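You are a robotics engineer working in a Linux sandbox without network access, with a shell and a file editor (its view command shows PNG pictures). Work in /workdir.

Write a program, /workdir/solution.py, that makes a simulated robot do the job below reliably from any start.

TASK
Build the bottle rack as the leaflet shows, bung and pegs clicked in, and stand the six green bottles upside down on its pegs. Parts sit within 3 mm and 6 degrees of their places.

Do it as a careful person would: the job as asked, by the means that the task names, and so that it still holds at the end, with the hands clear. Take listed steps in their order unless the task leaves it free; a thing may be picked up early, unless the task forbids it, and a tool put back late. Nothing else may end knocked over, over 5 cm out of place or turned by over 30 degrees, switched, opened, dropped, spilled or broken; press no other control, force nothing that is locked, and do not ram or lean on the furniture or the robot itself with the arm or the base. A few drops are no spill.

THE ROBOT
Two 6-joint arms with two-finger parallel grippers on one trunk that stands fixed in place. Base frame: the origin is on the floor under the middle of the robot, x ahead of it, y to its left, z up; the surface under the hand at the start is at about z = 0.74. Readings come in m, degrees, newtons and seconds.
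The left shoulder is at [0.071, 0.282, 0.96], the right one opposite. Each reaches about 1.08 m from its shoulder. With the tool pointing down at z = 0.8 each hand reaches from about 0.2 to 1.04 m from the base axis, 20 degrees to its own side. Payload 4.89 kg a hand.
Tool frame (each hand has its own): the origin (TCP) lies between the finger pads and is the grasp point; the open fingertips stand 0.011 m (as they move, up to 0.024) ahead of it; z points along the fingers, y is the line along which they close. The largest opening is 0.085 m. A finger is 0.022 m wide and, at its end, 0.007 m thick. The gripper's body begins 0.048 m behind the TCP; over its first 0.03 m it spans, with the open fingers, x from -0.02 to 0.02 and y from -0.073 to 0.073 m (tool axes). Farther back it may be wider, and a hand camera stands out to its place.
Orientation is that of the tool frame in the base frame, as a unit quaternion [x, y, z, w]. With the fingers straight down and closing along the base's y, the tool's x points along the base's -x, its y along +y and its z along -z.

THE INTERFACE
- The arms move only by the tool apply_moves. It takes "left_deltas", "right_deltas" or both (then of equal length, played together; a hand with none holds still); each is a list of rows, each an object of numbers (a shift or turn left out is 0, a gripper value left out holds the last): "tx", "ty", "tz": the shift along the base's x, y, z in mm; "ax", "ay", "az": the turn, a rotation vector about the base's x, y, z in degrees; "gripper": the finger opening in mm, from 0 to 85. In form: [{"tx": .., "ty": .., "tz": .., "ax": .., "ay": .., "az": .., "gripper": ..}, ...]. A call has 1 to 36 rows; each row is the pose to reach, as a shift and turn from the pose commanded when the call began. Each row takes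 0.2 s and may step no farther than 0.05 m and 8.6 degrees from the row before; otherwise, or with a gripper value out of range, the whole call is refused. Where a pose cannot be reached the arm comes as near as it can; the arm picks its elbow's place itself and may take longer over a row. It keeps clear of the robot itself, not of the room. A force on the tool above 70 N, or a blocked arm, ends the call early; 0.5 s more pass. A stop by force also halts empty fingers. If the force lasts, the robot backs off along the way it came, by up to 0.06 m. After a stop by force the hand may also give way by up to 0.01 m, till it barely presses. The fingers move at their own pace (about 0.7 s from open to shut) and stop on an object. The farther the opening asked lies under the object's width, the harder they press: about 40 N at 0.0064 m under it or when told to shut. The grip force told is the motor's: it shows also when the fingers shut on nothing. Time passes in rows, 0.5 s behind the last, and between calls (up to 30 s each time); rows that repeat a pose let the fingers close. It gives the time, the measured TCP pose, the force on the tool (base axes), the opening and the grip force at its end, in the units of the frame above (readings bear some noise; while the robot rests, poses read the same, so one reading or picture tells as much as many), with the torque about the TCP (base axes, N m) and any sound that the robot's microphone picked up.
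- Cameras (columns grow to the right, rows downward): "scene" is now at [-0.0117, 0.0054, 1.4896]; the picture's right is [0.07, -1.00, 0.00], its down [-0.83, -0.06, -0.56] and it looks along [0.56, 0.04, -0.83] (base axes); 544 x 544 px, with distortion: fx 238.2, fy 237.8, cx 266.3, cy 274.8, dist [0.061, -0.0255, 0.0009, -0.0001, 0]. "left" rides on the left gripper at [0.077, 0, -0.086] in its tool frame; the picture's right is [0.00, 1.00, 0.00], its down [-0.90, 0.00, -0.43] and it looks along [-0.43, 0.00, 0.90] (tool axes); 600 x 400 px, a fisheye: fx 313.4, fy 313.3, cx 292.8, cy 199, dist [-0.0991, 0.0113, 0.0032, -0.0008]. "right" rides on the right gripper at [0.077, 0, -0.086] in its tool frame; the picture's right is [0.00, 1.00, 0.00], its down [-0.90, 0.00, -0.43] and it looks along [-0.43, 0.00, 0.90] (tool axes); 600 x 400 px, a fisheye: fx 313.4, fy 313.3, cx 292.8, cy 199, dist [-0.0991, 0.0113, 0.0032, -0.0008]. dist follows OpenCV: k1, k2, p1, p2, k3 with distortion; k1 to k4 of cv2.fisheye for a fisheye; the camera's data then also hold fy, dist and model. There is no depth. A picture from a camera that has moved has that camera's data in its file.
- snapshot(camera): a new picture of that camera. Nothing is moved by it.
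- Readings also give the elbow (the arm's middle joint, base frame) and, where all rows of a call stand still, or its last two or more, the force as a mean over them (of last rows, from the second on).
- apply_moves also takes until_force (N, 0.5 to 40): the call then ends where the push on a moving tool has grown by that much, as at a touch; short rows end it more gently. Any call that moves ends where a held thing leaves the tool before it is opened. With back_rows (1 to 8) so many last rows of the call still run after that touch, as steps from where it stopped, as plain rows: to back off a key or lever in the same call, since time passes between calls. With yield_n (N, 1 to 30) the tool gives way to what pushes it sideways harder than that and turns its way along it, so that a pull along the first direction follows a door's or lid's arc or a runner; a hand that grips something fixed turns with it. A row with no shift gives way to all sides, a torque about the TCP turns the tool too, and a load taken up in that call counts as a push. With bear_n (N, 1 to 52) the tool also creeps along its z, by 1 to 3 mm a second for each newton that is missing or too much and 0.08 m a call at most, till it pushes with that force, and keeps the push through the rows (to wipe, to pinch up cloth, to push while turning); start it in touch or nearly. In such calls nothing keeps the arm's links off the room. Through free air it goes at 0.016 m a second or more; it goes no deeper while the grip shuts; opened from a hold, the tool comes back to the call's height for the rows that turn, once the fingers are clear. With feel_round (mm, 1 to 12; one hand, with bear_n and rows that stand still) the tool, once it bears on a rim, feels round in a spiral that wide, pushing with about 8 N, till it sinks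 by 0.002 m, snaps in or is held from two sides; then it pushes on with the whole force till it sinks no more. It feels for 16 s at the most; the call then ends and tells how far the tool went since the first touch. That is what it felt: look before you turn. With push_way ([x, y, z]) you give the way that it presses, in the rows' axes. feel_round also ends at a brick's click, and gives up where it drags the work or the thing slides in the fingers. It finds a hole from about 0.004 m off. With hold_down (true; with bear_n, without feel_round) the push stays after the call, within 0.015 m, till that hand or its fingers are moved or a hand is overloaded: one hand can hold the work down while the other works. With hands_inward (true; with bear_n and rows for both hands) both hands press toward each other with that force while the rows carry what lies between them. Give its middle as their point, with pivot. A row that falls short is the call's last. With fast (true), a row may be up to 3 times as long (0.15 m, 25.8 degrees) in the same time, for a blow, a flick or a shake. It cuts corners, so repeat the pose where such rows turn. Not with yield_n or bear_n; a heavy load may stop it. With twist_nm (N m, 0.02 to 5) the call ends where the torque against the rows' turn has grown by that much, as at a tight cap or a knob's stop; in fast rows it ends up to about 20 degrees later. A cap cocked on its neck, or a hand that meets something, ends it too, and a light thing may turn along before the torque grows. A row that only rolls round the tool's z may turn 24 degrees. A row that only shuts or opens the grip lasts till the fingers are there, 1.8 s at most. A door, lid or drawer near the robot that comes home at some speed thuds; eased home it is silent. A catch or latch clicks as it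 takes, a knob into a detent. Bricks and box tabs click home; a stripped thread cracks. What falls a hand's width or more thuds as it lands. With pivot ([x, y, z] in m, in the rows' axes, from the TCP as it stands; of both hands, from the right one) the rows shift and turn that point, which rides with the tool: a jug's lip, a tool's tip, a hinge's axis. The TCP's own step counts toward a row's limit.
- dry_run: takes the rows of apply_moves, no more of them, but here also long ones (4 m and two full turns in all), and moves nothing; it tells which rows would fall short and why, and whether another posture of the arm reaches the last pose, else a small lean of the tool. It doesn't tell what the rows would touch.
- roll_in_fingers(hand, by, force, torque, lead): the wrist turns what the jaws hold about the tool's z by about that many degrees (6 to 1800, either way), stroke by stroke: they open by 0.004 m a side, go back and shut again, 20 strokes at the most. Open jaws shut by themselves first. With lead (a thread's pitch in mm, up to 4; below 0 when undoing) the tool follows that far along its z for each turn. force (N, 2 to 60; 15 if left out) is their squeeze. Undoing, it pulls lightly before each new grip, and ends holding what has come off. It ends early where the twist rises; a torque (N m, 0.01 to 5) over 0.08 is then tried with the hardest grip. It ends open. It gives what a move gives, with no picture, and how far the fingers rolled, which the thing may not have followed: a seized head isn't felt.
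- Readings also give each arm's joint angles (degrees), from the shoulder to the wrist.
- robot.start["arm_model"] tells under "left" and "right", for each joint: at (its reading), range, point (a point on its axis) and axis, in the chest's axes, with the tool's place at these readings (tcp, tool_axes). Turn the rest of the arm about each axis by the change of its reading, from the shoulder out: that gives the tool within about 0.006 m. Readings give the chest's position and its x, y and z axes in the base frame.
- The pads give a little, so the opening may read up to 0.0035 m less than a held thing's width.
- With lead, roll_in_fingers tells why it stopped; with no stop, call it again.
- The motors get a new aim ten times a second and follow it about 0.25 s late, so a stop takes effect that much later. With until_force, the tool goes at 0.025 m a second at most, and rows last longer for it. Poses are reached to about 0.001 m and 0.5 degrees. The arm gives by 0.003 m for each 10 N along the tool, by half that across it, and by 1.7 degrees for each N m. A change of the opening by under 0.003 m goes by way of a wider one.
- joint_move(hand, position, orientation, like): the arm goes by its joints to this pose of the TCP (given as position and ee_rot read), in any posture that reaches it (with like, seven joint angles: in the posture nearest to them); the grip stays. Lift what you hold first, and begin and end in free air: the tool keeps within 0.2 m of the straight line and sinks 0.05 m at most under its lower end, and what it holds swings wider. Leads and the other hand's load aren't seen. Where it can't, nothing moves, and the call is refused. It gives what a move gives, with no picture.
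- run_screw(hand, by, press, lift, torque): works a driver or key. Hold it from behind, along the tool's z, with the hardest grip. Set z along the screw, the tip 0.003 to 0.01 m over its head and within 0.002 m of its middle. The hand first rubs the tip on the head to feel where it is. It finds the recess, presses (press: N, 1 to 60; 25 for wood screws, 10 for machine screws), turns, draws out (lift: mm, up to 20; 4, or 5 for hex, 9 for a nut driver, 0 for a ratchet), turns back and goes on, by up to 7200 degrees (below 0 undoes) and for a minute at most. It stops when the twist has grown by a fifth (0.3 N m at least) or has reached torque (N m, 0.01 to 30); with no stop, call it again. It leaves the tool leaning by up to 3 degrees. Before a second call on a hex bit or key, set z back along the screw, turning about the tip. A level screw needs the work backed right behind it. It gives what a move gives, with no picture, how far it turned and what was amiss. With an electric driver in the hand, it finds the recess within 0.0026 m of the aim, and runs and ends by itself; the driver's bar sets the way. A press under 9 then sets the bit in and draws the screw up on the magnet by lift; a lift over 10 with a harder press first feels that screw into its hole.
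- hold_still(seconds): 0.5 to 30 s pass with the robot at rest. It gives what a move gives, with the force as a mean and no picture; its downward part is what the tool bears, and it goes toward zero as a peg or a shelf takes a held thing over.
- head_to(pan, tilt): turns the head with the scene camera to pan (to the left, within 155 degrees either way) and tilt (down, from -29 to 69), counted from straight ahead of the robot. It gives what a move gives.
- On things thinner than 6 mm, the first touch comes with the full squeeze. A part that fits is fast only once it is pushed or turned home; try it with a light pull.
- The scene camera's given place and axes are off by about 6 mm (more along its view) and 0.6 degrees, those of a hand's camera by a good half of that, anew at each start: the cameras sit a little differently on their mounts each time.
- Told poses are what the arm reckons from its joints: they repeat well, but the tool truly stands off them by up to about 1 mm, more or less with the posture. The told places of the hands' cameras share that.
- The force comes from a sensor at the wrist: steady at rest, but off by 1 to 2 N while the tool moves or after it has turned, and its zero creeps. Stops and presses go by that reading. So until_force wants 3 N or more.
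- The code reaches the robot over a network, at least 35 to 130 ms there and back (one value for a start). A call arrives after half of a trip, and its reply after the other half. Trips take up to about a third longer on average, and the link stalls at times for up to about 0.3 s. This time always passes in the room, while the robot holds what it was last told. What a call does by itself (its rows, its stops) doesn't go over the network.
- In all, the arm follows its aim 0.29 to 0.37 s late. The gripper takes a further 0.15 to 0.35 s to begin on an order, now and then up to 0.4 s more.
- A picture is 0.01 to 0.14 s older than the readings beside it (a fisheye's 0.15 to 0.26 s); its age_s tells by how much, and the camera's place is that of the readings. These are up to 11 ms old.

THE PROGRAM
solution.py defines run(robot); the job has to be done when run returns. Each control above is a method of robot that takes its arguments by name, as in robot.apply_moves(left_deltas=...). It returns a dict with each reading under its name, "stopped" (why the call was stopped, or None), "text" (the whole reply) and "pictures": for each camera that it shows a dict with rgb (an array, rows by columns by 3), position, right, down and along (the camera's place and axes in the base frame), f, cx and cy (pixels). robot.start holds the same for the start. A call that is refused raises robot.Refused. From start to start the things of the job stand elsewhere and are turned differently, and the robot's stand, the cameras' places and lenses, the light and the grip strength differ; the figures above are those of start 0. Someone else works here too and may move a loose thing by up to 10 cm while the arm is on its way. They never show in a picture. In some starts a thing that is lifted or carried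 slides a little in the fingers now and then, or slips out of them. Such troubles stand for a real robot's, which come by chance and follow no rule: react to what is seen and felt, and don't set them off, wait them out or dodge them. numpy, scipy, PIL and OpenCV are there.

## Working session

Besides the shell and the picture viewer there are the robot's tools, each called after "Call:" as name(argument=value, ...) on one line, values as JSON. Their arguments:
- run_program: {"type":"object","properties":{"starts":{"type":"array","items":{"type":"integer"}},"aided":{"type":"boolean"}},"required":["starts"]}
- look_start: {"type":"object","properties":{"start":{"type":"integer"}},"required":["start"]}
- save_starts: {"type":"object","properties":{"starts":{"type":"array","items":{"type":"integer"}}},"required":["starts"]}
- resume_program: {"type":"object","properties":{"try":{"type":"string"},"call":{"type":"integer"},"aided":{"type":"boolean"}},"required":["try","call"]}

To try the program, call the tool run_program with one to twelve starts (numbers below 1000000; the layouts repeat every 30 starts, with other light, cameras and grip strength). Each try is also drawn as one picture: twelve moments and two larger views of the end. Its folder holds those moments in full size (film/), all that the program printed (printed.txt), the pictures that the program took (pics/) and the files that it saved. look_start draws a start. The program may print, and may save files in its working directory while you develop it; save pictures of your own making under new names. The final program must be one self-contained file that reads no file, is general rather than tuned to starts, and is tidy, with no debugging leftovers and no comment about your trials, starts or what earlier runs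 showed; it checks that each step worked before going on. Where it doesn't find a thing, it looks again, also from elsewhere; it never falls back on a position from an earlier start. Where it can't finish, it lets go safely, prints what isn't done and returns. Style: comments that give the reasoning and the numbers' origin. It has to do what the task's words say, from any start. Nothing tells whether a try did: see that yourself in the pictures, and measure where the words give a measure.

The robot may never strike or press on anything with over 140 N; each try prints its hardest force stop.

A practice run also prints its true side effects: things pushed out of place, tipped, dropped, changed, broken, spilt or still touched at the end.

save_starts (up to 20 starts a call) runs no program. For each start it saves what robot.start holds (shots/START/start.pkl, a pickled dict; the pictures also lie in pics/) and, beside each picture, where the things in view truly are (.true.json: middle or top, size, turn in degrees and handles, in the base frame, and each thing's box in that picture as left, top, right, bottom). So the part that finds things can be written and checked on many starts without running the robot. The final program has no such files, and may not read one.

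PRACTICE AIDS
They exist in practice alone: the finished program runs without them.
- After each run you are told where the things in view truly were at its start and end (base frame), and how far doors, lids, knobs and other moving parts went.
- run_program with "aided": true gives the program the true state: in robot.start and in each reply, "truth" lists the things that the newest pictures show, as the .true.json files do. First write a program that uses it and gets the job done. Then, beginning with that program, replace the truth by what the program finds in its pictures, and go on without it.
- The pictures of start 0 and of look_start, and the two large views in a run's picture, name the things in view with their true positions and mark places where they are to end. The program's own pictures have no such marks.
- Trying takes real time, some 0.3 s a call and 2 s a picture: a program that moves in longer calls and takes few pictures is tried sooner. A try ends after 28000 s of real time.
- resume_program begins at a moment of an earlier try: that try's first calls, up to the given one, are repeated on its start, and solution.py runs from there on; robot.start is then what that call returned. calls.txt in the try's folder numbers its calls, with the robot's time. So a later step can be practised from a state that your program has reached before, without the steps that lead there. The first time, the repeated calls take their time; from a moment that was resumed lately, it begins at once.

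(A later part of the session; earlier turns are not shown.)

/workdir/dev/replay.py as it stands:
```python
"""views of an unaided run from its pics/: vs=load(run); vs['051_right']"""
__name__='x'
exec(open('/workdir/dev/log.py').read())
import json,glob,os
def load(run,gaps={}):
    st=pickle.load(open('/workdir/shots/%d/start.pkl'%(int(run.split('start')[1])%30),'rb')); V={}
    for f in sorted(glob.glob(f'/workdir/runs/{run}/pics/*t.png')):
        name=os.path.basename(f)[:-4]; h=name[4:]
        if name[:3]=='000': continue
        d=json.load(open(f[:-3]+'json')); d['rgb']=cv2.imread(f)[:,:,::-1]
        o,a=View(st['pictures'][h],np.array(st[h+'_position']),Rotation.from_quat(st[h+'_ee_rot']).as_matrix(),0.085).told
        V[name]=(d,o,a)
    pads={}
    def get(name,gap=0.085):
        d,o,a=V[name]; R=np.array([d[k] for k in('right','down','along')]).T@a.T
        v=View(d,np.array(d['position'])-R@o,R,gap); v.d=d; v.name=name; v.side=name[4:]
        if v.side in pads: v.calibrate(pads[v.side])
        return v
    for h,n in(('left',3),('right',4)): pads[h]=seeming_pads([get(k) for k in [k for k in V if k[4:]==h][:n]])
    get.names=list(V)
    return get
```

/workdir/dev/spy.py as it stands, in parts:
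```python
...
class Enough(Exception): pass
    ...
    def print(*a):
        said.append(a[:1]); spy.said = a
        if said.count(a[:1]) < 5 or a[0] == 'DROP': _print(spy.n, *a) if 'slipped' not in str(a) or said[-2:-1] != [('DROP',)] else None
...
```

View /workdir/runs/046_start194/film.png

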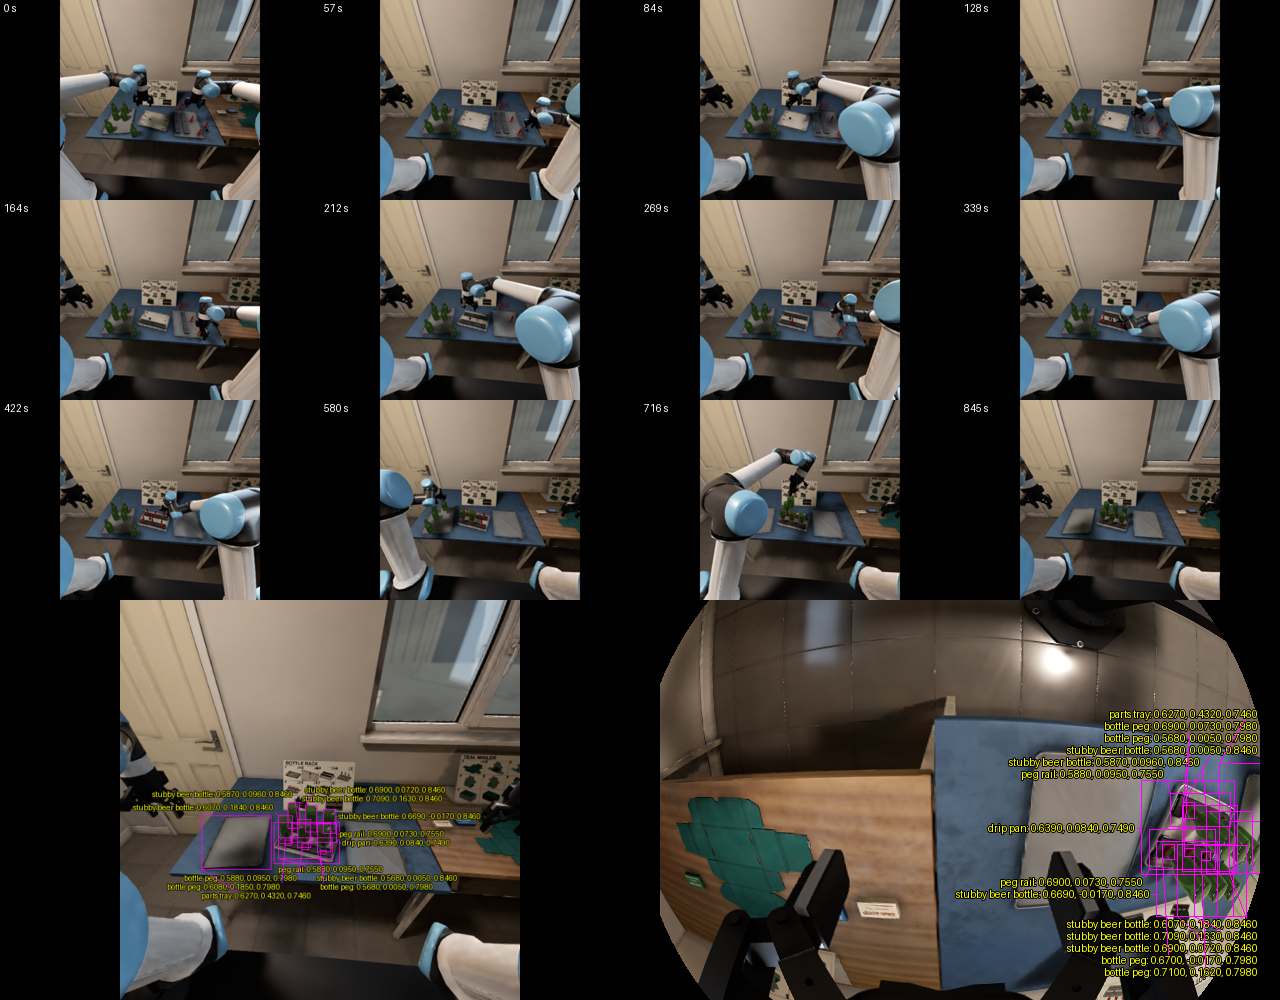

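View /workdir/runs/046_start191/film.png

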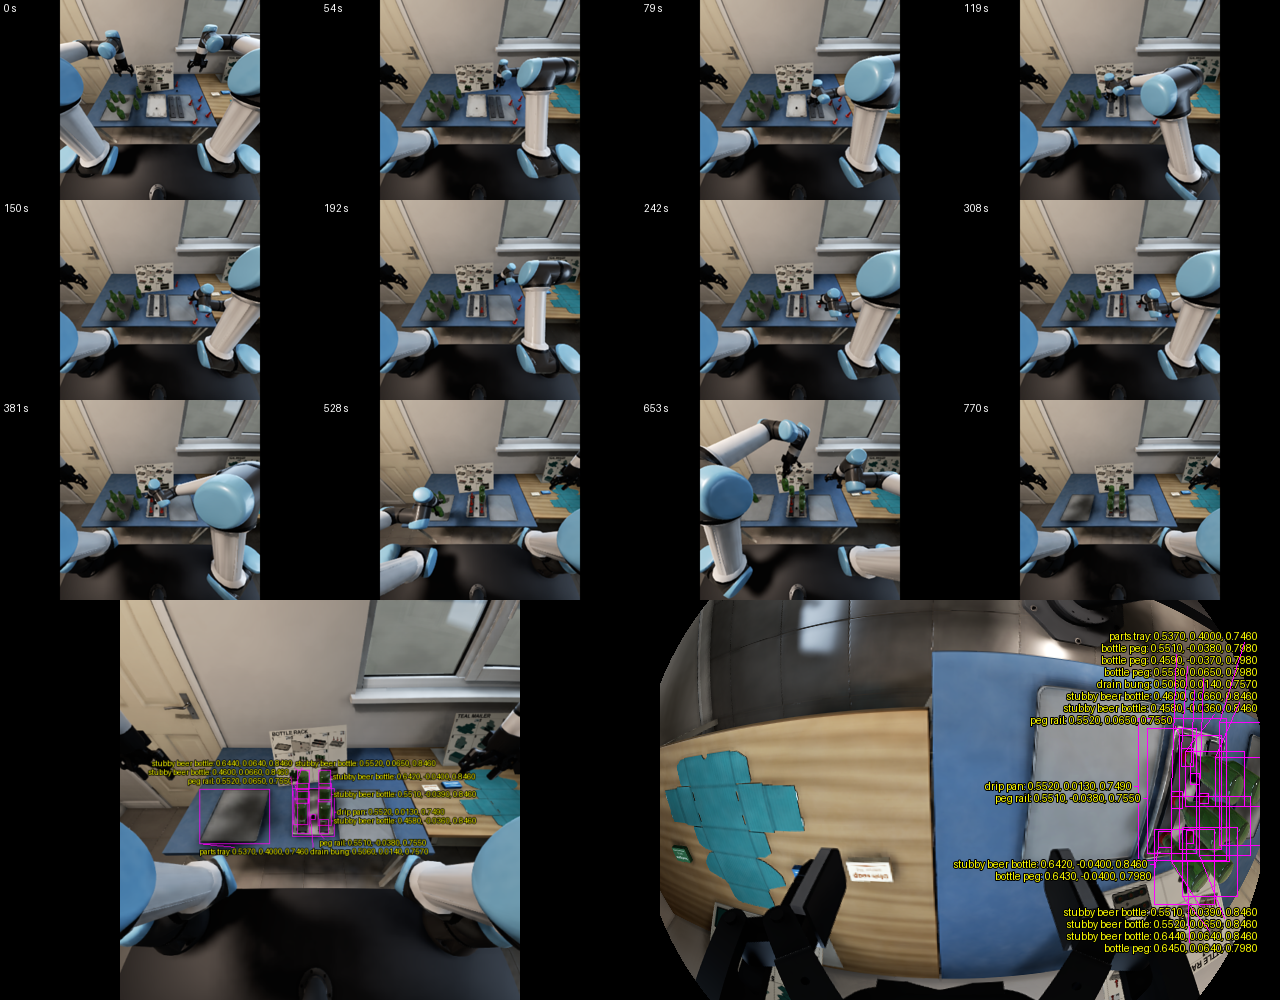

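```bash
cd /workdir; ls runs/046_start194/pics | grep png | tail -8; ls runs/046_start191/pics | grep png | tr '\n' ' '; cat dev/v.py; cat dev/poses.py
```

```text
380_right.png
383_left.png
393_right.png
402_right.png
408_right.png
410_right.png
412_right.png
415_right.png
000_left.png 000_right.png 000_scene.png 002_left.png 005_left.png 007_left.png 010_right.png 012_right.png 015_right.png 017_right.png 020_right.png 027_right.png 036_right.png 044_right.png 053_right.png 055_right.png 058_right.png 060_right.png 068_right.png 077_right.png 080_right.png 082_right.png 085_right.png 092_right.png 099_right.png 106_right.png 114_right.png 121_right.png 128_right.png 135_right.png 142_right.png 149_right.png 156_right.png 161_right.png 168_right.png 175_right.png 182_right.png 189_right.png 196_right.png 203_right.png 209_right.png 217_right.png 224_right.png 231_left.png 241_right.png 251_right.png 259_right.png 262_left.png 272_right.png 281_right.png 288_right.png 291_left.png 301_right.png 310_right.png 316_right.png 319_left.png 329_right.png 338_right.png 344_right.png 347_left.png 357_right.png 365_right.png 373_right.png 376_left.png 385_right.png 395_right.png 402_right.png 404_right.png 406_right.png 409_right.png import sys,pickle,cv2,numpy as np
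# usage: v.py run scale cols flip names...
run,scale,cols,flip=sys.argv[1],float(sys.argv[2]),int(sys.argv[3]),int(sys.argv[4])
import glob
d=glob.glob(f'/workdir/runs/{run}*')[0]
T=[]
for n in sys.argv[5:]:
    crop=None
    if ':' in n: n,c=n.split(':'); crop=list(map(int,c.split(',')))
    im=cv2.imread(f'{d}/{n}') if n.endswith(('.png','.jpg')) else pickle.load(open(f'{d}/{n}.pkl','rb'))['rgb'][:,:,::-1]
    if crop: im=im[crop[1]:crop[3],crop[0]:crop[2]]
    if flip: im=im[::-1,::-1]
    im=cv2.resize(im,None,fx=scale,fy=scale,interpolation=cv2.INTER_CUBIC if scale>1 else cv2.INTER_AREA)
    cv2.putText(im,n,(5,15),0,0.5,(0,255,255),1); T.append(im)
H=max(t.shape[0] for t in T);W=max(t.shape[1] for t in T)
T=[cv2.copyMakeBorder(t,0,H-t.shape[0],0,W-t.shape[1],0) for t in T]
while len(T)%cols: T.append(T[0]*0)
cv2.imwrite('/workdir/view/v.png',np.vstack([np.hstack(T[i:i+cols]) for i in range(0,len(T),cols)]))
import sys
exec(open('/workdir/dev/replay.py').read())
g=load(sys.argv[1]); C=[l.split() for l in open('/workdir/runs/%s/calls.txt'%sys.argv[1]) if 'snapshot' in l]
for n,c in list(zip(g.names,C))[int(sys.argv[2]):int(sys.argv[3])]:
    print(n,'call',c[0],c[1],np.round(pose_of(*g(n).tool)*[1e3,1e3,1e3,1,1,1]).astype(int))
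```

```bash
cd /workdir && python - <<'E'
import cv2,numpy as np
a=[cv2.imread('runs/046_start194/pics/%s_right.png'%n)[::-1,::-1] for n in ('410','412')]+[cv2.imread('runs/046_start191/pics/%s_right.png'%n)[::-1,::-1] for n in ('251','404')]
cv2.imwrite('view/v.png',np.vstack([np.hstack(a[:2]),np.hstack(a[2:])]))
E
cat src/f_bench.py
```

```text
# Keeping track of what is where

# What there is to find. Things with a colour of their own come first, as they hide parts of the others.
COUNTS = {BOTTLE: 6, PEG: 6, PAN: 1, LEAFLET: 1, RAIL: 2, BUNG: 1}
SAFE_Z = 1.11                         # the fingers pass 0.08 m over the leaflet, which is the tallest thing
# Places from which every part of the table is seen at least twice; each hand ends out of the other's way.
SURVEY = {"left": ((0.72, 0.35), (0.47, 0.15), (0.42, 0.5)),
          "right": ((0.72, -0.2), (0.72, -0.45), (0.47, -0.1), (0.42, -0.5))}


class Seat:
    """A place in the rack, given on the thing in another seat, and the thing that is known to be in it."""

    def __init__(self, kind, base=None, offset=(0, 0, 0), axes=np.eye(3)):
        self.kind, self.base, self.local = kind, base, Thing(kind, offset, axes)
        self.thing = None

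    def wanted(self):
        return self.local.carried(self.base.thing.foot, self.base.thing.axes)

    def holds(self, thing):
        """Whether a thing is in this seat. A rail between its ribs and a bottle round its peg have some
        1 mm of play and are off by 8 mm or more otherwise, which leaves room for the errors of measuring."""
        if thing is None or thing.kind is not self.kind or self.base.thing is None:
            return False
        ends = [(0.13, 0, 0), (-0.13, 0, 0)] if self.kind is RAIL else [UP * self.kind.height * 0.7]
        off = cdist(thing.at(ends), self.wanted().at(ends)).min(1).max()
        return off < (0.008 if self.kind is BOTTLE else 0.004) and abs(thing.tilt - self.local.tilt) < 9


class Bench:
    """What is believed to stand where, and the looking that keeps it true."""

    def __init__(self, arms):
        self.arms, self.things, self.surveys = arms, [], 0
        self.homes = []             # the loose things as they were first seen
        self.bare = []              # points on the table that are well clear of trays and edges
        self.mirages = []           # finds that a close look has refuted
        self.doubted = []           # things, as they stood when a close picture failed to show them
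        self.hemmed = []            # things for which room is being made
        self.snagged = []           # things, as they stood when something else came up with them
        self.pan = Seat(PAN)
        rails = [Seat(RAIL, self.pan, offset) for offset in RAIL_SEATS]
        pegs = [[Seat(PEG, rail, (x, 0, PEG_SEAT_Z)) for x in STUDS] for rail in rails]
        bottles = [[Seat(BOTTLE, peg, UP * (BOTTLE_SEAT_Z + BOTTLE.height), about("x", 180)) for peg in row]
                   for row in pegs]
        self.steps = {"the bung": [Seat(BUNG, self.pan, BUNG_SEAT)],
                      "the first rail": rails[:1], "the second rail": rails[1:],
                      "the first row of pegs": pegs[0], "the second row of pegs": pegs[1],
                      "the first row of bottles": bottles[0], "the second row of bottles": bottles[1]}
        self.seats = [seat for step in self.steps.values() for seat in step]

    def besides(self, thing):
        return [other for other in self.things if other is not thing]

    def loose(self):
        fixed = [seat.thing for seat in self.seats] + [arm.load.thing for arm in self.arms if arm.load]
        return [thing for thing in self.things if thing not in fixed]

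    def missing(self):
        counts = {kind: count - sum(thing.kind is kind for thing in self.things) for kind, count in COUNTS.items()}
        return {kind: count for kind, count in counts.items() if count}

    def is_stuck(self, thing):
        return sum(overlaps(thing, [other]) for other in self.snagged) > 1

    def next_seats(self):
        """The empty seats of the first step that is not done, leaving out what a stuck thing makes impossible."""
        spent = [seat.kind for seat in self.seats if seat.thing] + [t.kind for t in self.loose() if self.is_stuck(t)]
        steps = [[seat for seat in step if seat.base.thing and not seat.thing] for step in self.steps.values()
                 if spent.count(step[0].kind) < COUNTS[step[0].kind]]
        return next(filter(None, steps), [])

    def resting_places(self, thing):
        """(cost, place) options to put a thing down: upright where one of its kind has stood, on bare table, or
        where the rails have lain, in a tray that it cannot roll out of. There it may also be left in another way,
        to be taken anew. A bottle, being wider than a rail, goes between the two rails' places."""
        kind, others = thing.kind, spheres_of(self.besides(thing))
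        places = [(0, home) for home in self.homes if home.kind is kind and home.tilt < 1]
        spots = [[home.at((x, 0, 0)) for x in (0, 0.06, -0.06)] for home in self.homes
                 if home.kind is RAIL and (kind is not BOTTLE or home.lowest > TABLE_Z + FLOOR / 2)]
        if kind is RAIL:
            places += [(36, Thing(RAIL, home.foot, home.axes @ about("x", 180)).put_on(home.foot))
                       for _, home in places]
        else:
            places += [(4, Thing(kind, spot)) for spot in sorted(self.bare, key=lambda at: apart(at, thing.foot))[:30]]
            # Lying, it points to the middle of the arms' reach, as the hand that stands it up leans that way.
            places += [(tilt / 5, Thing(kind, spot, about("ZY", [180 * (spot[0] > 0.6) + turn, tilt])).put_on(spot))
                       for spot in (np.mean(spots, 0) if spots and kind is BOTTLE else np.reshape(spots, (-1, 3)))
                       for tilt in {BUNG: (0,), PEG: (0, 98), BOTTLE: (0, 90, 180)}[kind]
                       for turn in ((30, -30) if tilt % 180 else (0,))]
        # The open hand needs 0.075 m to either side of what it takes.
        rooms = [(cost, place, clearance(place.spheres(), others)) for cost, place in places
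                 if clearance(place.spheres(), spheres_of(self.hemmed)) > 0.08]
        ample = 0.14 if kind is BUNG else 0.07      # the bung may topple and then need a leaning hand
        return [(cost + max(0, ample - room) / 0.01 + 5 * apart(place.foot, thing.foot), place)
                for cost, place, room in rooms if room > 0.005]

    def update(self, thing, measured):
        """Take a new measure of a thing; what is seated on it goes along."""
        thing.become(measured)
        for seat in self.seats:
            if seat.thing and seat.base.thing is thing:
                self.update(seat.thing, seat.wanted())

    def make_way_for(self, worker=None, goal=None):
        """Take the other hands aside, and farther if the worker is or comes near. A load stays over the table."""
        for arm in self.arms:
            x, y, slant = (self.pan.thing.foot[0], 0.4, arm.pose[4]) if arm.load else (0.42, 0.5, 0)
            aside = arm.within_reach(pose_at((x, arm.side * y, SAFE_Z), 0, slant))
            if worker and not arm.load:
                body = np.vstack([worker.spheres(pose, 0) for pose in (worker.pose, goal) if pose is not None])
                if min(apart(aside, sphere) for sphere in body) < 0.2:
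                    aside = shifted(aside, (-0.16, arm.side * 0.08, 0.05))
            if arm is not worker and np.linalg.norm(arm.position - aside[:3]) > 0.01:
                arm.travel(aside, self.things)

    def survey(self):
        """Look over the whole table with both hands, from other places each time."""
        ahead, yaw = ((0, 0), (0.1, 40), (-0.06, -40))[self.surveys % 3]
        views = []
        for arm in self.arms:
            if self.surveys:
                self.make_way_for(arm)
            own = []
            for x, y in SURVEY[arm.name]:
                arm.travel(arm.within_reach(pose_at((x + ahead, y, SAFE_Z), yaw)), self.things, 0.085, SAFE_Z)
                own.append(arm.look())
            if not arm.pads.certain:
                arm.calibrate(max(arm.pads, seeming_pads(own), key=lambda pads: pads.convincing * pads.match), own)
            views += own
        self.review(views, REACH)
        self.surveys += 1
        self.bare = bare_table(views, self.things)
        self.homes += [copy.copy(thing) for thing in self.loose() if not overlaps(thing, self.homes)
                       and sum(home.kind is thing.kind for home in self.homes) < COUNTS[thing.kind]]

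    def look_round(self, point, distance):
        """Pictures of a place from three sides, taken with a free hand from this far if there is room. It keeps
        0.25 m from a hand that waits with a load, as that one does not go out of the way."""
        arm = min(self.arms, key=lambda arm: (bool(arm.load), apart(arm.position, point)))
        point, views = np.r_[point[:2], TABLE_Z], []
        waiting = [other for other in self.arms if other.load]
        if waiting:
            self.make_way_for(arm)
        for side in (-60, 0, 60):
            aims = [pose_at(point, heading_of(point - arm.base) + side * share, slant)
                    for share in (1, 0.6, 1.4) for slant in (-10, 0, 10, 20, 30)]
            options = [(abs(aim[4]) / 10 + abs(aim[3] - aims[0][3]) / 8 + 30 * more,
                        shifted(aim, -axes_of(aim) @ (CAMERA_AT + CAMERA_ALONG * (distance + more))))
                       for aim in aims for more in (0, 0.04, 0.08, 0.12, 0.16)]
            options = [option for option in options if all(apart(option[1], other.pose) > 0.25 for other in waiting)]
            pose = arm.choose(options, 0.085, 0, self.things)
            if pose is not None:
                self.make_way_for(arm, pose)
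                arm.travel(pose, self.things, 0.085)
                views.append(arm.look())
        if self.pan.thing:
            arm.calibrate(trued_pads(arm.pads, views, self.pan.thing, self.besides(self.pan.thing)), views)
        return views

    def inspect(self, point):
        """Review what is round a place, and the whole table if something stays missing.
        From 0.36 m a picture takes in the whole pan, at about 1 mm a pixel."""
        views = self.look_round(point, 0.36)
        if len(views) > 1:
            self.review(views, square(point, 0.3))
        if self.missing() and not any(arm.load for arm in self.arms):
            self.survey()
        if self.missing():
            self.mirages.clear()

    def examine(self, thing):
        """Find a small thing anew from close by, to tell how it lies and on what."""
        views, thing.tumbled = self.look_round(thing.middle, 0.2), False
        if len(views) > 1:
            others = self.besides(thing)
            found = find(thing.kind, views, square(thing.middle, thing.kind.height + 0.03), others)
            if found:
                thing.become(found[0])
            elif self.doubt(thing) or all(view.lacks(thing, others) for view in views):
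                self.things.remove(thing)
                self.mirages.append(thing)
                raise Setback("a close look shows no %s where one was seen" % thing.kind.name)

    def doubt(self, thing):
        """Whether it counts that a close picture fails to show a thing. It does not if the thing has since been
        seen anew in that place, for then it was hidden by the hand's shadow or by a neighbour."""
        first = not overlaps(thing, self.doubted)
        self.doubted.append(copy.copy(thing))
        return first

    def review(self, views, area):
        """Bring the beliefs in line with pictures of an area: drop what is not there, find what is missing."""
        loose = self.loose()
        for thing in sorted(self.things, key=lambda thing: (thing.kind in ROUND, thing.kind is RAIL)):
            within = all(area[:2] < thing.foot[:2]) and all(thing.foot[:2] < area[2:])
            if within and thing.kind is PAN:
                self.follow_pan(views)
            elif within and thing.kind is not LEAFLET and (thing in loose or thing.kind is RAIL):
                seen = fit(thing, views, (3, 3, 0, 0, 0, 1), self.besides(thing), 2.5 if thing.kind is RAIL else 4)
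                if seen.seen > 1 and seen.certain and thing.tilt < 1:
                    self.update(thing, seen)
                elif seen.seen > 1.3 and thing in loose:
                    self.things.remove(thing)
        self.review_bottles_on_pegs(views)
        for kind, count in self.missing().items():
            # An open drain is as dark as the bung, and must not be taken for it.
            drains = [fit(drain_of(pan), views, (2, 2, 0, 0, 0, 0)) for pan in self.things if pan.kind is PAN]
            decoys = self.mirages + [drain for drain in drains if drain.certain or not self.surveys]
            for thing in find(kind, views, area, self.things + decoys, count):
                thing.tumbled = thing.tilt > 1 or self.surveys > 0
                self.things.append(self.take_pan(thing, views) if kind is PAN else thing)
        for seat in self.seats:
            if seat.thing is None and seat.kind in (RAIL, BOTTLE):
                seat.thing = next(filter(seat.holds, self.loose()), None)
            if seat.thing is None and seat.kind is BOTTLE and seat.base.thing:
                self.review_peg(seat.base, views)

    def review_peg(self, seat, views):
        """A falling bottle can knock a peg off its catch. One that is fast seems to lean by 4 degrees at most."""
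        seen = fit(seat.thing, views, (2, 2, 2, 10, 10, 0), self.besides(seat.thing), blur=8, pivot=seat.thing.foot)
        if seen.seen > 2 and (seen.match < 0.2 or seen.certain and seen.tilt > 8):
            self.things.remove(seat.thing)
            seat.thing = None

    def review_bottles_on_pegs(self, views):
        """See that the bottles on the rack are still there, and whether a missing one has dropped onto a peg."""
        for seat in self.seats:
            if seat.kind is BOTTLE and seat.thing:
                if sum(view.lacks(seat.thing, self.besides(seat.thing)) for view in views) > 1:
                    self.things.remove(seat.thing)
                    seat.thing = None
            elif seat.kind is BOTTLE and seat.base.thing and BOTTLE in self.missing():
                seen = fit(seat.wanted(), views, (2, 2, 0, 1, 1, 0), self.besides(seat.base.thing))
                if seen.seen > 0.5 and seen.convincing:
                    seat.thing = seat.wanted()
                    self.things.append(seat.thing)

    def take_pan(self, found, views):
        """Turn the pan's x toward its drain, which its outline does not tell."""
        ways = [Thing(PAN, found.foot, found.axes @ about("z", turn)) for turn in (0, 180)]
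        self.pan.thing = max(ways, key=lambda way: fit(drain_of(way), views, (2, 2, 0, 0, 0, 0), self.things).match)
        return self.pan.thing

    def follow_pan(self, views):
        """A pan that fits badly in its place is partly covered, or has been shifted; a tray farther off is not it."""
        pan = self.pan.thing
        best = refit(pan, views, self.besides(pan))
        if not (best.certain and best.seen > 1):
            found = find(PAN, views, square(pan.foot, 0.3), self.besides(pan))
            best = max([best] + [other for other in found if apart(other.foot, pan.foot) < 0.15],
                       key=lambda other: other.match)
        if best.convincing and best.seen > 1:
            self.update(pan, Thing(PAN, best.foot, about("z", pan.yaw + wrap(best.yaw - pan.yaw, 180))))

    def confirm(self, target, view):
        """Measure the target, if any, anew in a close picture, and see that the things round it are still there."""
        gone = [thing for thing in self.loose() if thing.kind in ROUND and thing is not target
                and apart(thing.foot, view.tool[0]) < 0.3 and view.lacks(thing, self.besides(thing))]
        if target:
            seen = refit(target, [view], self.besides(target))
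            if seen.seen > 0.25 and seen.convincing:
                self.update(target, seen)
            elif seen.seen > 0.25:
                gone.insert(0, target)
        gone = list(filter(self.doubt, gone))
        if gone:
            raise Setback("a %s is not where it was seen" % gone[0].kind.name)
```

View /workdir/view/v.png

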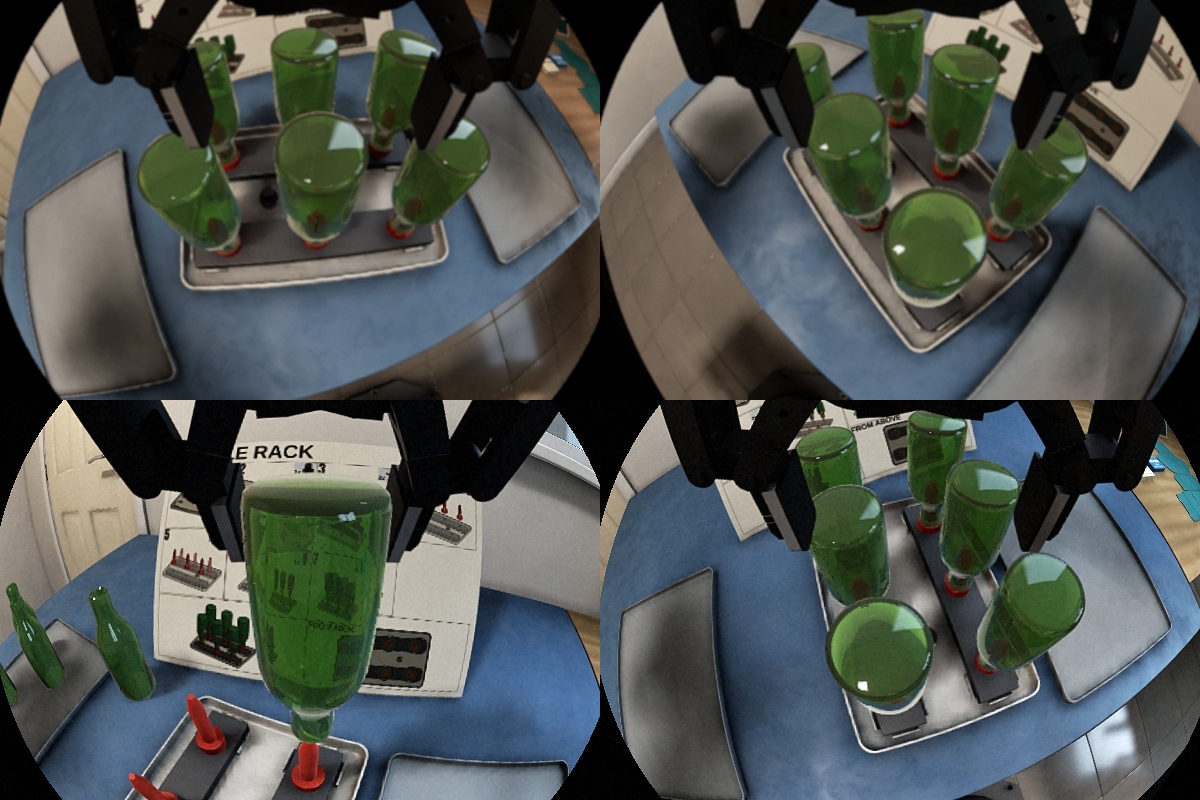

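```bash
cd /workdir && cat > /tmp/meas.py <<'E'
import numpy as np
# end truth of batch 046: pan(x,y,yaw); rails(x,y,yaw); bottles; bung; pegs
D={190:((.732,-.021,-91),[(.783,-.022,89),(.679,-.02,89)],[(.679,-.019),(.679,.072),(.678,-.111),(.784,.071),(.783,-.021),(.781,-.113)],(.731,-.067),[(.678,-.111),(.679,-.019),(.681,.073),(.782,-.114),(.783,-.022),(.785,.07)]),
191:((.552,.013,179),[(.551,-.038,-1),(.552,.065,-1)],[(.458,-.036),(.551,-.039),(.46,.066),(.552,.065),(.642,-.04),(.644,.064)],(.506,.014),[(.553,.065),(.645,.064),(.459,-.037),(.551,-.038),(.643,-.04)]),
192:((.621,.087,-88),[(.673,.088,92),(.57,.086,-89)],[(.572,-.007),(.568,.178),(.57,.086),(.669,.18),(.672,.089),(.675,-.003)],(.623,.041),[(.568,.178),(.673,.088),(.671,.18),(.676,-.004),(.57,.086),(.572,-.006)]),
193:((.59,-.064,-96),[(.642,-.069,84),(.538,-.058,84)],[(.529,-.15),(.65,.023),(.538,-.058),(.631,-.161),(.547,.034),(.641,-.07)],(.585,-.11),[(.529,-.15),(.642,-.069),(.651,.022),(.632,-.161),(.539,-.058),(.548,.033)]),
194:((.639,.084,77),[(.588,.095,77),(.69,.073,77)],[(.607,.184),(.669,-.017),(.709,.163),(.587,.096),(.69,.072),(.568,.005)],None,[(.67,-.017),(.588,.095),(.71,.162),(.568,.005),(.69,.073),(.608,.185)]),
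195:((.676,.029,-14),[(.688,.08,-14),(.663,-.021,166)],[(.598,.102),(.573,.001),(.752,-.043),(.777,.059),(.662,-.02),(.688,.08)],(.721,.018),[(.599,.102),(.688,.08),(.778,.058),(.753,-.043),(.663,-.021),(.574,.001)]),
196:((.576,.057,-97),[(.628,.051,83),(.524,.065,83)],[(.628,.052),(.615,-.04),(.512,-.026),(.64,.143),(.523,.065),(.536,.156)],(.57,.012),[(.616,-.04),(.628,.051),(.64,.142),(.513,-.027),(.524,.065),(.536,.156)]),
197:((.649,.098,-82),[(.701,.104,98),(.598,.091,98)],[(.585,.182),(.688,.195),(.597,.09),(.7,.103),(.609,0),(.713,.012)],(.655,.052),[(.713,.013),(.598,.091),(.689,.196),(.61,0),(.701,.104),(.585,.182)]),
198:((.532,.043,2),[(.529,.095,2),(.533,-.009,2)],[(.44,-.013),(.437,.09),(.532,-.01),(.62,.098),(.624,-.006),(.528,.095)],(.578,.045),[(.441,-.013),(.533,-.009),(.621,.098),(.437,.091),(.529,.095),(.625,-.006)]),
199:((.625,.068,-179),[(.626,.016,1),(.623,.12,1)],[(.623,.12),(.716,.122),(.625,.015),(.535,.014),(.531,.117),(.717,.017)],(.579,.067),[(.534,.014),(.626,.016),(.718,.018),(.531,.118),(.623,.12),(.715,.122)]),
200:((.74,-.018,-84),[(.792,-.012,96),(.688,-.023,96)],[(.791,-.012),(.782,.079),(.687,-.023),(.8,-.104),(.696,-.114),(.678,.069)],(.745,-.064),[(.801,-.104),(.688,-.023),(.783,.079),(.697,-.114),(.792,-.012),(.679,.069)]),
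201:((.598,.027,-87),[(.546,.024,93),(.651,.029,93)],[(.551,-.068),(.651,.029),(.656,-.064),(.54,.115),(.545,.024),(.644,.121)],(.601,-.019),[(.552,-.068),(.651,.029),(.541,.116),(.656,-.063),(.546,.024),(.645,.121)])}
S=np.array([(x,y) for x in(-92,0,92) for y in(-52,52)])
for k,(p,r,b,g,q) in D.items():
    a=np.radians(p[2]); R=np.array([[np.cos(a),-np.sin(a)],[np.sin(a),np.cos(a)]]); L=lambda t:(np.array(t)[...,:2]-p[:2])@R*1000
    d=lambda P,S:np.linalg.norm(L(P)[:,None]-np.array(S),axis=2).min(1).max()
    print(k,'rail %.1f mm %d deg'%(d(r,[(0,52),(0,-52)]),max(abs((x[2]-p[2]+90)%180-90) for x in r)),'peg %.1f bottle %.1f'%(d(q,S),d(b,S)),'bung %.1f'%d([g],[(46,0)]) if g else '')
E
python /tmp/meas.py; for r in runs/02[789]* runs/03[0-4]*; do echo "=== $r"; head -c 2500 $r/printed.txt; done
```

```text
190 rail 1.0 mm 0 deg peg 1.5 bottle 2.6 bung 0.2
191 rail 1.0 mm 0 deg peg 1.0 bottle 1.8 bung 0.2
192 rail 1.3 mm 1 deg peg 2.3 bottle 2.3 bung 0.4
193 rail 0.6 mm 0 deg peg 0.9 bottle 1.6 bung 0.3
194 rail 0.8 mm 0 deg peg 1.1 bottle 2.4 
195 rail 0.8 mm 0 deg peg 0.8 bottle 2.0 bung 0.4
196 rail 1.7 mm 0 deg peg 1.7 bottle 2.3 bung 0.8
197 rail 1.3 mm 0 deg peg 1.4 bottle 2.3 bung 0.6
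198 rail 1.2 mm 0 deg peg 1.5 bottle 2.2 bung 0.4
199 rail 1.1 mm 0 deg peg 1.2 bottle 1.8 bung 0.2
200 rail 0.6 mm 0 deg peg 1.3 bottle 2.1 bung 0.3
201 rail 1.3 mm 0 deg peg 1.5 bottle 2.2 bung 0.6
=== runs/027_start124
start t248 [ 371.9 -256.1  800.7  -29.9   24.9    0.2] g39.6 F [-0.7, 0.6, 0.1] T [-0.09, -0.08, -0.02] {}  
open t249 [ 372.  -256.1  800.7  -29.9   24.9    0.3] g39.6 F [-0.5, 0.6, -0.2] T [-0.08, -0.08, -0.02] {'right_mean force': [-0.74, 0.5, 0.2]}  
grip t251 [ 372.1 -255.8  800.8  -29.8   25.     0.6] g14.7 F [0.0, 1.0, -0.5] T [0.11, -0.13, 0.04] {'right_mean force': [-0.27, 0.73, -0.04]}  
time_s: 250.8
left_position: [0.4194, 0.5001, 1.1099]
left_ee_rot: [0.0, 1.0, 0.0, 0.0]
left_wrist_force: [0.0, 0.4, 0.7]
left_mean force: [-0.18, 0.3, 0.63]
left_ft_torque: [-0.04, 0.01, -0.01]
left_finger_gap: 0.0852
left_grip_force: 0.1
left_joint angles: [-33.9, -20.5, 0.0, 111.4, 90.9, 90.0, -33.8]
left_elbow: [-0.06, 0.3309, 1.358]
right_position: [0.3721, -0.2558, 0.8008]
right_ee_rot: [0.252, 0.943, -0.051, 0.21]
right_wrist_force: [0.0, 1.0, -0.5]
right_mean force: [-0.27, 0.73, -0.04]
right_ft_torque: [0.11, -0.13, 0.04]
right_finger_gap: 0.0147
right_grip_force: 33.8
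right_joint angles: [18.0, 13.6, 0.0, 154.3, 185.6, 107.8, 45.1]
right_elbow: [0.1531, -0.3828, 1.373]
right joints allow a turn about the tool's z of: [130.0, -220.0]
chest position: [0.0002, 0.0002, 0.96]
chest axes: [[1.0, 0.0, 0.0], [0.0, 1.0, 0.0], [0.0, 0.0, 1.0]]
head pan, tilt: [6.1, 58.2]
gripped t252 [ 372.1 -255.9  800.8  -29.8   25.     0.4] g14.7 F [-0.6, 0.9, 0.6] T [0.05, -0.08, 0.08] {'right_mean force': [0.19, 1.22, -0.1]}  
up t254 [ 372.2 -255.9  804.5  -29.8   24.8    0.3] g14.7 F [-0.3, 0.2, -2.4] T [0.04, 0.0, 0.01] {'right_mean force': [-0.1, 0.52, -2.34]}  
up t255 [ 372.6 -256.1  809.3  -29.9   24.6    0.1] g14.7 F [-0.1, 0.0, -3.4] T [0.03, 0.12, 0.02] {'right_mean force': [-0.2, 0.08, -2.97]}  
up t257 [ 372.2 -255.8  814.7  -29.9   24.9   -0. ] g14.7 F [-0.7, 0.4, -3.4] T [-0.19, 0.28, -0.05] {'right_mean force': [-0.3, 0.56, -3.53]}  
up t258 [ 372.2 -256.4  819.4  -29.9   24.8   -0.1] g14.7 F [0.1, 0.0, -4.0] T [-0.17, 0.39, -0.06] {'right_mean force': [0.16, 0.19, -4.12]}  
wait t263 [ 372.2 -256.3  819.5  -29.9   24.7    0. ] g14.7 F [-0.2, -0.2, -3.7] T [-0.11, 0.31, -0.04] {'right_mean force': [0.21, -0.05, -3.77]}  
wait t268 [ 372.2 -256.3  819.6  -29.9   24.9    0.1] g14.7 F [-0.1, -0.1, -4.1] T [-0.12, 0.23, -0.07] {'right_mean force': [-0.13, -0.21, -3.88]}  
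wait t273 [ 372.2 -256.3  819.7  -29.9   24.9    0.2] g14.7 F [-0.1, -0.2, -3.6] T [-0.06, 0.21, -0.07] {'right_mean force': [-0.11, -0.08, -3.87]}  
twist t277 [ 372.8 -255.5  821.   -30.2   25.=== runs/028_start124
grip t250 [ 372.  -255.8  800.8  -29.8   24.8    0.5] g14.7 F [0.2, 0.8, -0.1] T [0.11, -0.12, 0.03] {'right_mean force': [-0.25, 0.53, 0.09]}  
(np.float64(0.3417056296762789), np.True_) 0.02375843149329124
over t257 [ 420.3 -176.5  784.   -90.2   34.8   -0. ] g0.0 F [-1.8, -0.6, 2.7] T [0.41, -0.06, 0.21] {}  
down t259 [ 420.1 -176.5  769.7  -90.1   35.1    0.1] g0.0 F [0.0, 0.1, -0.3] T [-0.05, -0.01, 0.01] {}  stopped in row 2 (left hand): the force on the tool changed by as much as was asked; the commanded pose now lies on the row's line, as far along as the tool got
press t262 [ 420.  -175.9  769.5  -90.2   36.3    0.5] g0.0 F [-7.4, 4.7, 44.1] T [-0.24, 0.2, 0.03] {'left_mean force': [-6.93, 4.92, 39.77]}  
up t263 [ 371.9 -256.   800.8  -29.9   25.4    0.4] g14.7 F [3.2, 0.4, -10.8] T [-0.05, -0.36, -0.02] {'right_mean force': [3.13, 0.45, -10.81]}  
[-7.9, 5.0, 45.0]
up t264 [ 371.9 -256.2  800.9  -29.8   25.4    0.6] g14.7 F [5.2, 1.3, -23.5] T [-0.04, -0.45, -0.03] {'right_mean force': [5.28, 1.43, -23.41]}  
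[-8.1, 4.8, 44.5]
up t266 [ 372.2 -256.9  802.7  -29.9   25.4    0.3] g14.7 F [7.9, 1.5, -34.3] T [-0.16, -0.55, -0.02] {'right_mean force': [7.38, 1.89, -32.94]}  
[-8.8, 4.6, 47.0]
up t267 [ 372.3 -256.5  806.2  -29.8   25.6    0.1] g14.7 F [7.3, 1.0, -35.5] T [-0.24, -0.55, -0.05] {'right_mean force': [7.65, 1.6, -35.89]}  
[-8.9, 2.8, 48.0]
up t268 [ 371.9 -256.7  809.8  -30.    25.4   -0. ] g14.7 F [8.7, 1.8, -35.1] T [-0.31, -0.41, -0.16] {'right_mean force': [8.05, 3.38, -36.41]}  
[-7.9, 2.4, 47.2]
up t269 [ 372.1 -257.   813.8  -29.8   25.3    0. ] g14.7 F [8.4, 3.9, -35.8] T [-0.29, -0.37, -0.05] {'right_mean force': [8.46, 3.95, -36.98]}  
[-8.1, 1.8, 47.9]
up t271 [ 372.3 -256.9  817.7  -29.8   25.2   -0.1] g14.7 F [8.7, 3.7, -35.7] T [-0.28, -0.3, -0.03] {'right_mean force': [8.44, 3.5, -37.2]}  
[-7.5, -0.4, 46.9]
up t272 [ 369.9 -256.2  830.6  -29.9   25.1   -0.5] g14.7 F [7.5, 1.9, -35.9] T [-0.34, -0.14, -0.04] {'right_mean force': [7.7, 3.66, -37.85]}  
[-8.8, -2.4, 49.2]
=== runs/029_start124
grip t249 [ 372.  -255.9  800.8  -29.8   24.8    0.5] g14.7 F [0.3, 1.0, -0.4] T [0.06, -0.13, 0.02] {'right_mean force': [-0.32, 0.47, 0.13]}  
lever 6 t251 [ 378.4 -256.2  801.4  -30.2   20.6   -1.6] g15.3 F [-0.4, -0.2, 0.8] T [0.29, -1.02, -0.11] {'right_mean force': [-0.64, -0.73, 0.6]}  
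lever 12 t253 [ 384.6 -255.9  801.   -29.8   15.2   -4.3] g16.5 F [0.2, -1.1, 0.9] T [0.77, -0.86, -0.05] {'right_mean force': [0.01, -0.68, 0.75]}  
lever 18 t254 [ 390.5 -255.8  800.3  -29.3    9.8   -7.2] g17.1 F [-1.2, -1.8, 1.0] T [0.69, -0.85, -0.1] {'right_mean force': [-0.88, -1.35, 0.62]}  
lever 24 t256 [ 396.1 -256.2  800.7  -28.1    4.6  -10.1] g18.0 F [0.1, -0.1, 0.6] T [0.67, -0.88, -0.06] {'right_mean force': [-0.4, -0.96, 0.92]}  
lever 30 t257 [ 402.  -255.8  799.1  -26.7   -0.8  -12.7] g19.5 F [-0.2, -1.3, 0.8] T [0.96, -0.96, -0.05] {'right_mean force': [-1.05, -1.66, 1.27]}  
lever 36 t259 [ 407.7 -256.3  797.6  -25.5   -6.2  -14.9] g21.6 F [-0.2, -2.1, 1.9] T [1.13, -1.11, -0.08] {'right_mean force': [-1.39, -2.24, 2.12]}  
lever 42 t260 [ 412.9 -255.5  795.5  -23.9  -12.1  -17.6] g22.8 F [-0.7, -1.6, 4.3] T [0.97, -1.04, -0.08] {'right_mean force': [-1.19, -2.16, 4.54]}  
up t262 [ 413.3 -256.3  814.6  -23.7  -12.2  -17.8] g20.4 F [0.3, -1.2, 0.1] T [0.97, -0.87, -0.02] {'right_mean force': [0.1, -1.16, 0.58]}  
=== runs/030_start124
grip t250 [ 371.7 -256.   812.4  -29.7   24.9    0.3] g14.7 F [0.5, 0.5, -0.8] T [-0.02, -0.05, 0.04] {'right_mean force': [0.24, 0.31, -0.68]}  
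press t262 [ 419.9 -176.2  769.5  -90.1   36.4    0.5] g0.0 F [-8.1, 5.4, 48.9] T [-0.18, 0.2, -0.11] {'left_mean force': [-7.45, 5.7, 43.06]}  
lever 4 t264 [ 370.8 -256.1  812.4  -29.9   25.9    0.8] g14.7 F [12.4, 0.3, 0.0] T [-0.02, -0.36, -0.01] {'right_mean force': [12.22, 0.48, 0.07]}  
    b0 [0.369, -0.254, 0.785] tilt 4 yaw -135.0 [0.744, 0.826]
lever 8 t265 [ 366.7 -256.1  812.5  -30.3   26.     0.9] g14.7 F [13.1, -0.5, -0.6] T [-0.05, -0.45, -0.24] {'right_mean force': [12.97, -0.38, -0.02]}  
    b1 [0.365, -0.254, 0.785] tilt 4 yaw -136.0 [0.743, 0.826]
lever 12 t266 [ 365.3 -255.8  812.3  -30.3   26.6    1.3] g14.7 F [22.2, -0.6, 1.1] T [-0.03, -0.56, -0.23] {'right_mean force': [23.5, -0.85, -0.06]}  
    b2 [0.364, -0.254, 0.785] tilt 5 yaw -136.0 [0.743, 0.826]
lever 16 t268 [ 360.1 -255.7  812.6  -30.3   26.3    1.4] g14.7 F [21.6, 1.3, 2.5] T [-0.11, -0.36, -0.23] {'right_mean force': [22.77, 1.2, 2.66]}  
    b3 [0.359, -0.254, 0.785] tilt 5 yaw -138.0 [0.743, 0.827]
Traceback (most recent call last):
  File "solution.py", line 1584, in run
    right.move(np.r_[pivot + T @ lever, home[3:]], settle=2); say('lever %d' % a)
    ~~~~~~~~~~^^^^^^^^^^^^^^^^^^^^^^^^^^^^^^^^^^^^^^^^^^^^^^
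  File "solution.py", line 852, in move
    return self.play(self.line(self.pose, pose, step), **options)
           ~~~~~~~~~^^^^^^^^^^^^^^^^^^^^^^^^^^^^^^^^^^^^^^^^^^^^^
  File "solution.py", line 839, in play
    raise Setback(stopped or "the %s arm fell short" % self.name)
<run_path>.Setback: stopped in row 2 (right hand): the force on the tool passed its limit at 70 N (the readings are from after the stop); the commanded pose is now the measured one
=== runs/031_start124
grip t250 [ 372.1 -255.7  788.5  -29.8   25.1    0.6] g14.7 F [0.2, 1.1, -0.5] T [0.14, -0.13, 0.06] {'right_mean force': [0.01, 0.44, -0.3]}  
press t262 [ 399.8 -180.8  769.6  -90.2   36.3    0.4] g0.0 F [-8.1, 6.7, 48.6] T [-0.23, 0.2, 0.06] {'left_mean force': [-7.61, 7.12, 43.03]}  
    a [0.369, -0.255, 0.785] tilt 3 yaw -135.0 [0.744, 0.826]
up t264 [ 372.1 -256.2  788.6  -29.8   25.3    0.4] g14.7 F [6.1, 0.6, -27.8] T [0.0, -0.42, 0.01] {'right_mean force': [5.72, 0.75, -27.62]}  
the right arm fell short
rock t265 [ 370.1 -260.3  788.8  -29.8   25.     5.1] g15.9 F [5.6, 3.3, -21.7] T [-1.02, 0.52, -0.14] {}  
    b0 [0.368, -0.258, 0.785] tilt 5 yaw -135.0 [0.743, 0.827]
rock t271 [ 372.  -257.2  802.5  -30.1   26.3    1.8] g14.7 F [2.2, -6.7, -14.8] T [-0.49, -0.34, 0.03] {'right_mean force': [1.57, -5.82, -15.43]}  
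    b1 [0.37, -0.256, 0.786] tilt 3 yaw -136.0 [0.745, 0.827]
row 1 steps farther than a row can; nothing moved
rock t272 [ 372.5 -256.8  803.1  -14.7   25.2    1.8] g14.7 F [4.9, -1.5, -15.2] T [-0.22, -0.13, -0.14] {}  
    b2 [0.37, -0.256, 0.786] tilt 4 yaw -136.0 [0.744, 0.827]
row 1 steps farther than a row can; nothing moved
rock t273 [ 372.8 -256.9  803.2  -14.3   25.4    1.8] g14.7 F [10.5, -3.3, -23.5] T [-0.26, -0.53, -0.1] {}  
    b3 [0.37, -0.256, 0.786] tilt 4 yaw -136.0 [0.744, 0.827]
=== runs/032_start124
grip t252 [ 372.5 -255.5  820.7  -10.2   25.    -0.3] g14.7 F [0.5, -0.2, 0.4] T [0.03, 0.12, -0.01] {'right_mean force': [0.59, -0.22, 0.09]}  
Traceback (most recent call last):
  File "solution.py", line 1580, in run
    left.move(pose_at((0.66, -0.254, 1.10), -30, 0))
    ~~~~~~~~~^^^^^^^^^^^^^^^^^^^^^^^^^^^^^^^^^^^^^^^
  File "solution.py", line 852, in move
    return self.play(self.line(self.pose, pose, step), **options)
           ~~~~~~~~~^^^^^^^^^^^^^^^^^^^^^^^^^^^^^^^^^^^^^^^^^^^^^
  File "solution.py", line 839, in play
    raise Setback(stopped or "the %s arm fell short" % self.name)
<run_path>.Setback: the left arm fell short
=== runs/033_start124
grip t252 [ 372.5 -255.5  820.7  -10.2   25.    -0.3] g14.7 F [0.5, -0.2, 0.4] T [0.03, 0.12, -0.01] {'right_mean force': [0.59, -0.22, 0.09]}  
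left t262 [ 728.5 -245.7  768.5  -79.8   25.2   -0.2] g0.0 F [-1.1, 0.3, 1.9] T [0.18, 0.01, 0.14] {}  
push t267 [ 396.3 -255.8  820.8  -10.1   24.4   -0.4] g14.7 F [-12.6, -0.4, 1.6] T [0.09, 0.18, -0.02] {'right_mean force': [-12.45, -0.62, 2.15]}  
    b3 [0.393, -0.255, 0.785] tilt 2 yaw -134.0 [0.744, 0.826]
push t269 [ 398.9 -255.8  820.6  -10.1   24.2   -0.5] g14.7 F [-18.9, -0.8, 5.4] T [0.06, 0.38, -0.02] {'right_mean force': [-18.09, -0.55, 3.62]}  
    b4 [0.395, -0.256, 0.785] tilt 1 yaw -134.0 [0.745, 0.825]
push t270 [ 401.1 -255.8  820.7  -10.1   24.    -0.6] g14.7 F [-21.3, -0.9, 5.0] T [0.08, 0.38, -0.01] {'right_mean force': [-21.37, -0.82, 4.69]}  
    b5 [0.397, -0.255, 0.785] tilt 1 yaw -134.0 [0.745, 0.825]
push t271 [ 406.5 -255.6  820.6  -10.1   24.2   -0.5] g14.7 F [-21.1, -0.2, 5.5] T [-0.03, 0.4, -0.05] {'right_mean force': [-19.01, -0.8, 3.13]}  
    b6 [0.402, -0.255, 0.785] tilt 1 yaw -134.0 [0.745, 0.825]
push t273 [ 409.  -255.9  820.6  -10.1   23.9   -0.6] g14.7 F [-22.8, -0.5, 3.8] T [-0.02, 0.3, -0.04] {'right_mean force': [-23.62, -0.79, 4.2]}  
    b7 [0.404, -0.255, 0.785] tilt 1 yaw -134.0 [0.745, 0.825]
push t274 [ 411.9 -255.7  820.2  -10.1   23.8   -0.6] g14.7 F [-27.0, -1.0, 4.8] T [0.02, 0.39, -0.02] {'right_mean force': [-26.94, -1.35, 4.84]}  
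    b8 [0.406, -0.255, 0.785] tilt 1 yaw -134.0 [0.745, 0.825]
push t275 [ 414.5 -255.9  820.2  -10.1   23.7   -0.7] g14.4 F [-30.4, -1.9, 5.8] T [0.05, 0.48, -0.01] {'right_mean force': [-30.37, -1.8, 5.7]}  
    b9 [0.408, -0.255, 0.785] tilt 1 yaw -134.0 [0.745, 0.825]
push t276 [ 417.4 -255.9  819.8  -10.    23.5   -0.7] g14.4 F [-35.4, -1.9, 6.7] T [0.02, 0.44, -0.03] {'right_mean force': [-35.23, -1.99, 6.65]}  
    b10 [0.41, -0.255, 0.785] tilt 1 yaw -134.0 [0.744, 0.825]
Traceback (most recent call last):
  File "solution.py", line 1583, in run
    right.move(shifted(right.pose, (0.004 if k > 2 else 0.008, 0, 0)), settle=2)
    ~~~~~~~~~~^^^^^^^^^^^^^^^^^^^^^^^^^^^^^^^^^^^^^^^^^^^^^^^^^^^^^^^^^^^^^^^^^^
  File "solution.py", line 852, in move
    return self.play(self.line(self.pose, pose, step), **options)=== runs/034_start124
grip t255 [ 368.6 -254.5  822.1  -89.8   -0.1   -0.2] g15.6 F [-0.6, 0.8, 0.5] T [-0.23, -0.18, 0.16] {'right_mean force': [-0.36, 0.75, 0.64]}  
left t267 [ 675.9 -239.3  770.1  -90.4   25.2   -0.2] g0.0 F [-2.1, 1.7, 8.8] T [-0.01, 0.06, -0.02] {}  
push t278 [ 349.  -254.1  823.1  -90.2   -0.2    1.8] g15.6 F [21.8, 1.0, 0.7] T [-0.17, -0.77, 0.05] {'right_mean force': [22.07, 0.8, 0.97]}  
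    b8 [0.352, -0.254, 0.786] tilt 4 yaw -136.0 [0.745, 0.828]
push t279 [ 347.1 -254.4  823.   -90.2   -0.2    2.1] g15.6 F [26.5, 1.7, 0.3] T [-0.22, -0.81, 0.09] {'right_mean force': [26.08, 1.89, 0.23]}  
    b9 [0.35, -0.253, 0.786] tilt 5 yaw -136.0 [0.744, 0.828]
Traceback (most recent call last):
  File "solution.py", line 1584, in run
    right.move(shifted(right.pose, (-0.003, 0, 0)), settle=2)
    ~~~~~~~~~~^^^^^^^^^^^^^^^^^^^^^^^^^^^^^^^^^^^^^^^^^^^^^^^
  File "solution.py", line 852, in move
    return self.play(self.line(self.pose, pose, step), **options)
           ~~~~~~~~~^^^^^^^^^^^^^^^^^^^^^^^^^^^^^^^^^^^^^^^^^^^^^
  File "solution.py", line 839, in play
    raise Setback(stopped or "the %s arm fell short" % self.name)
<run_path>.Setback: stopped in row 3 (right hand): the force on the tool passed its limit at 70 N (the readings are from after the stop); the commanded pose is now the measured one
```

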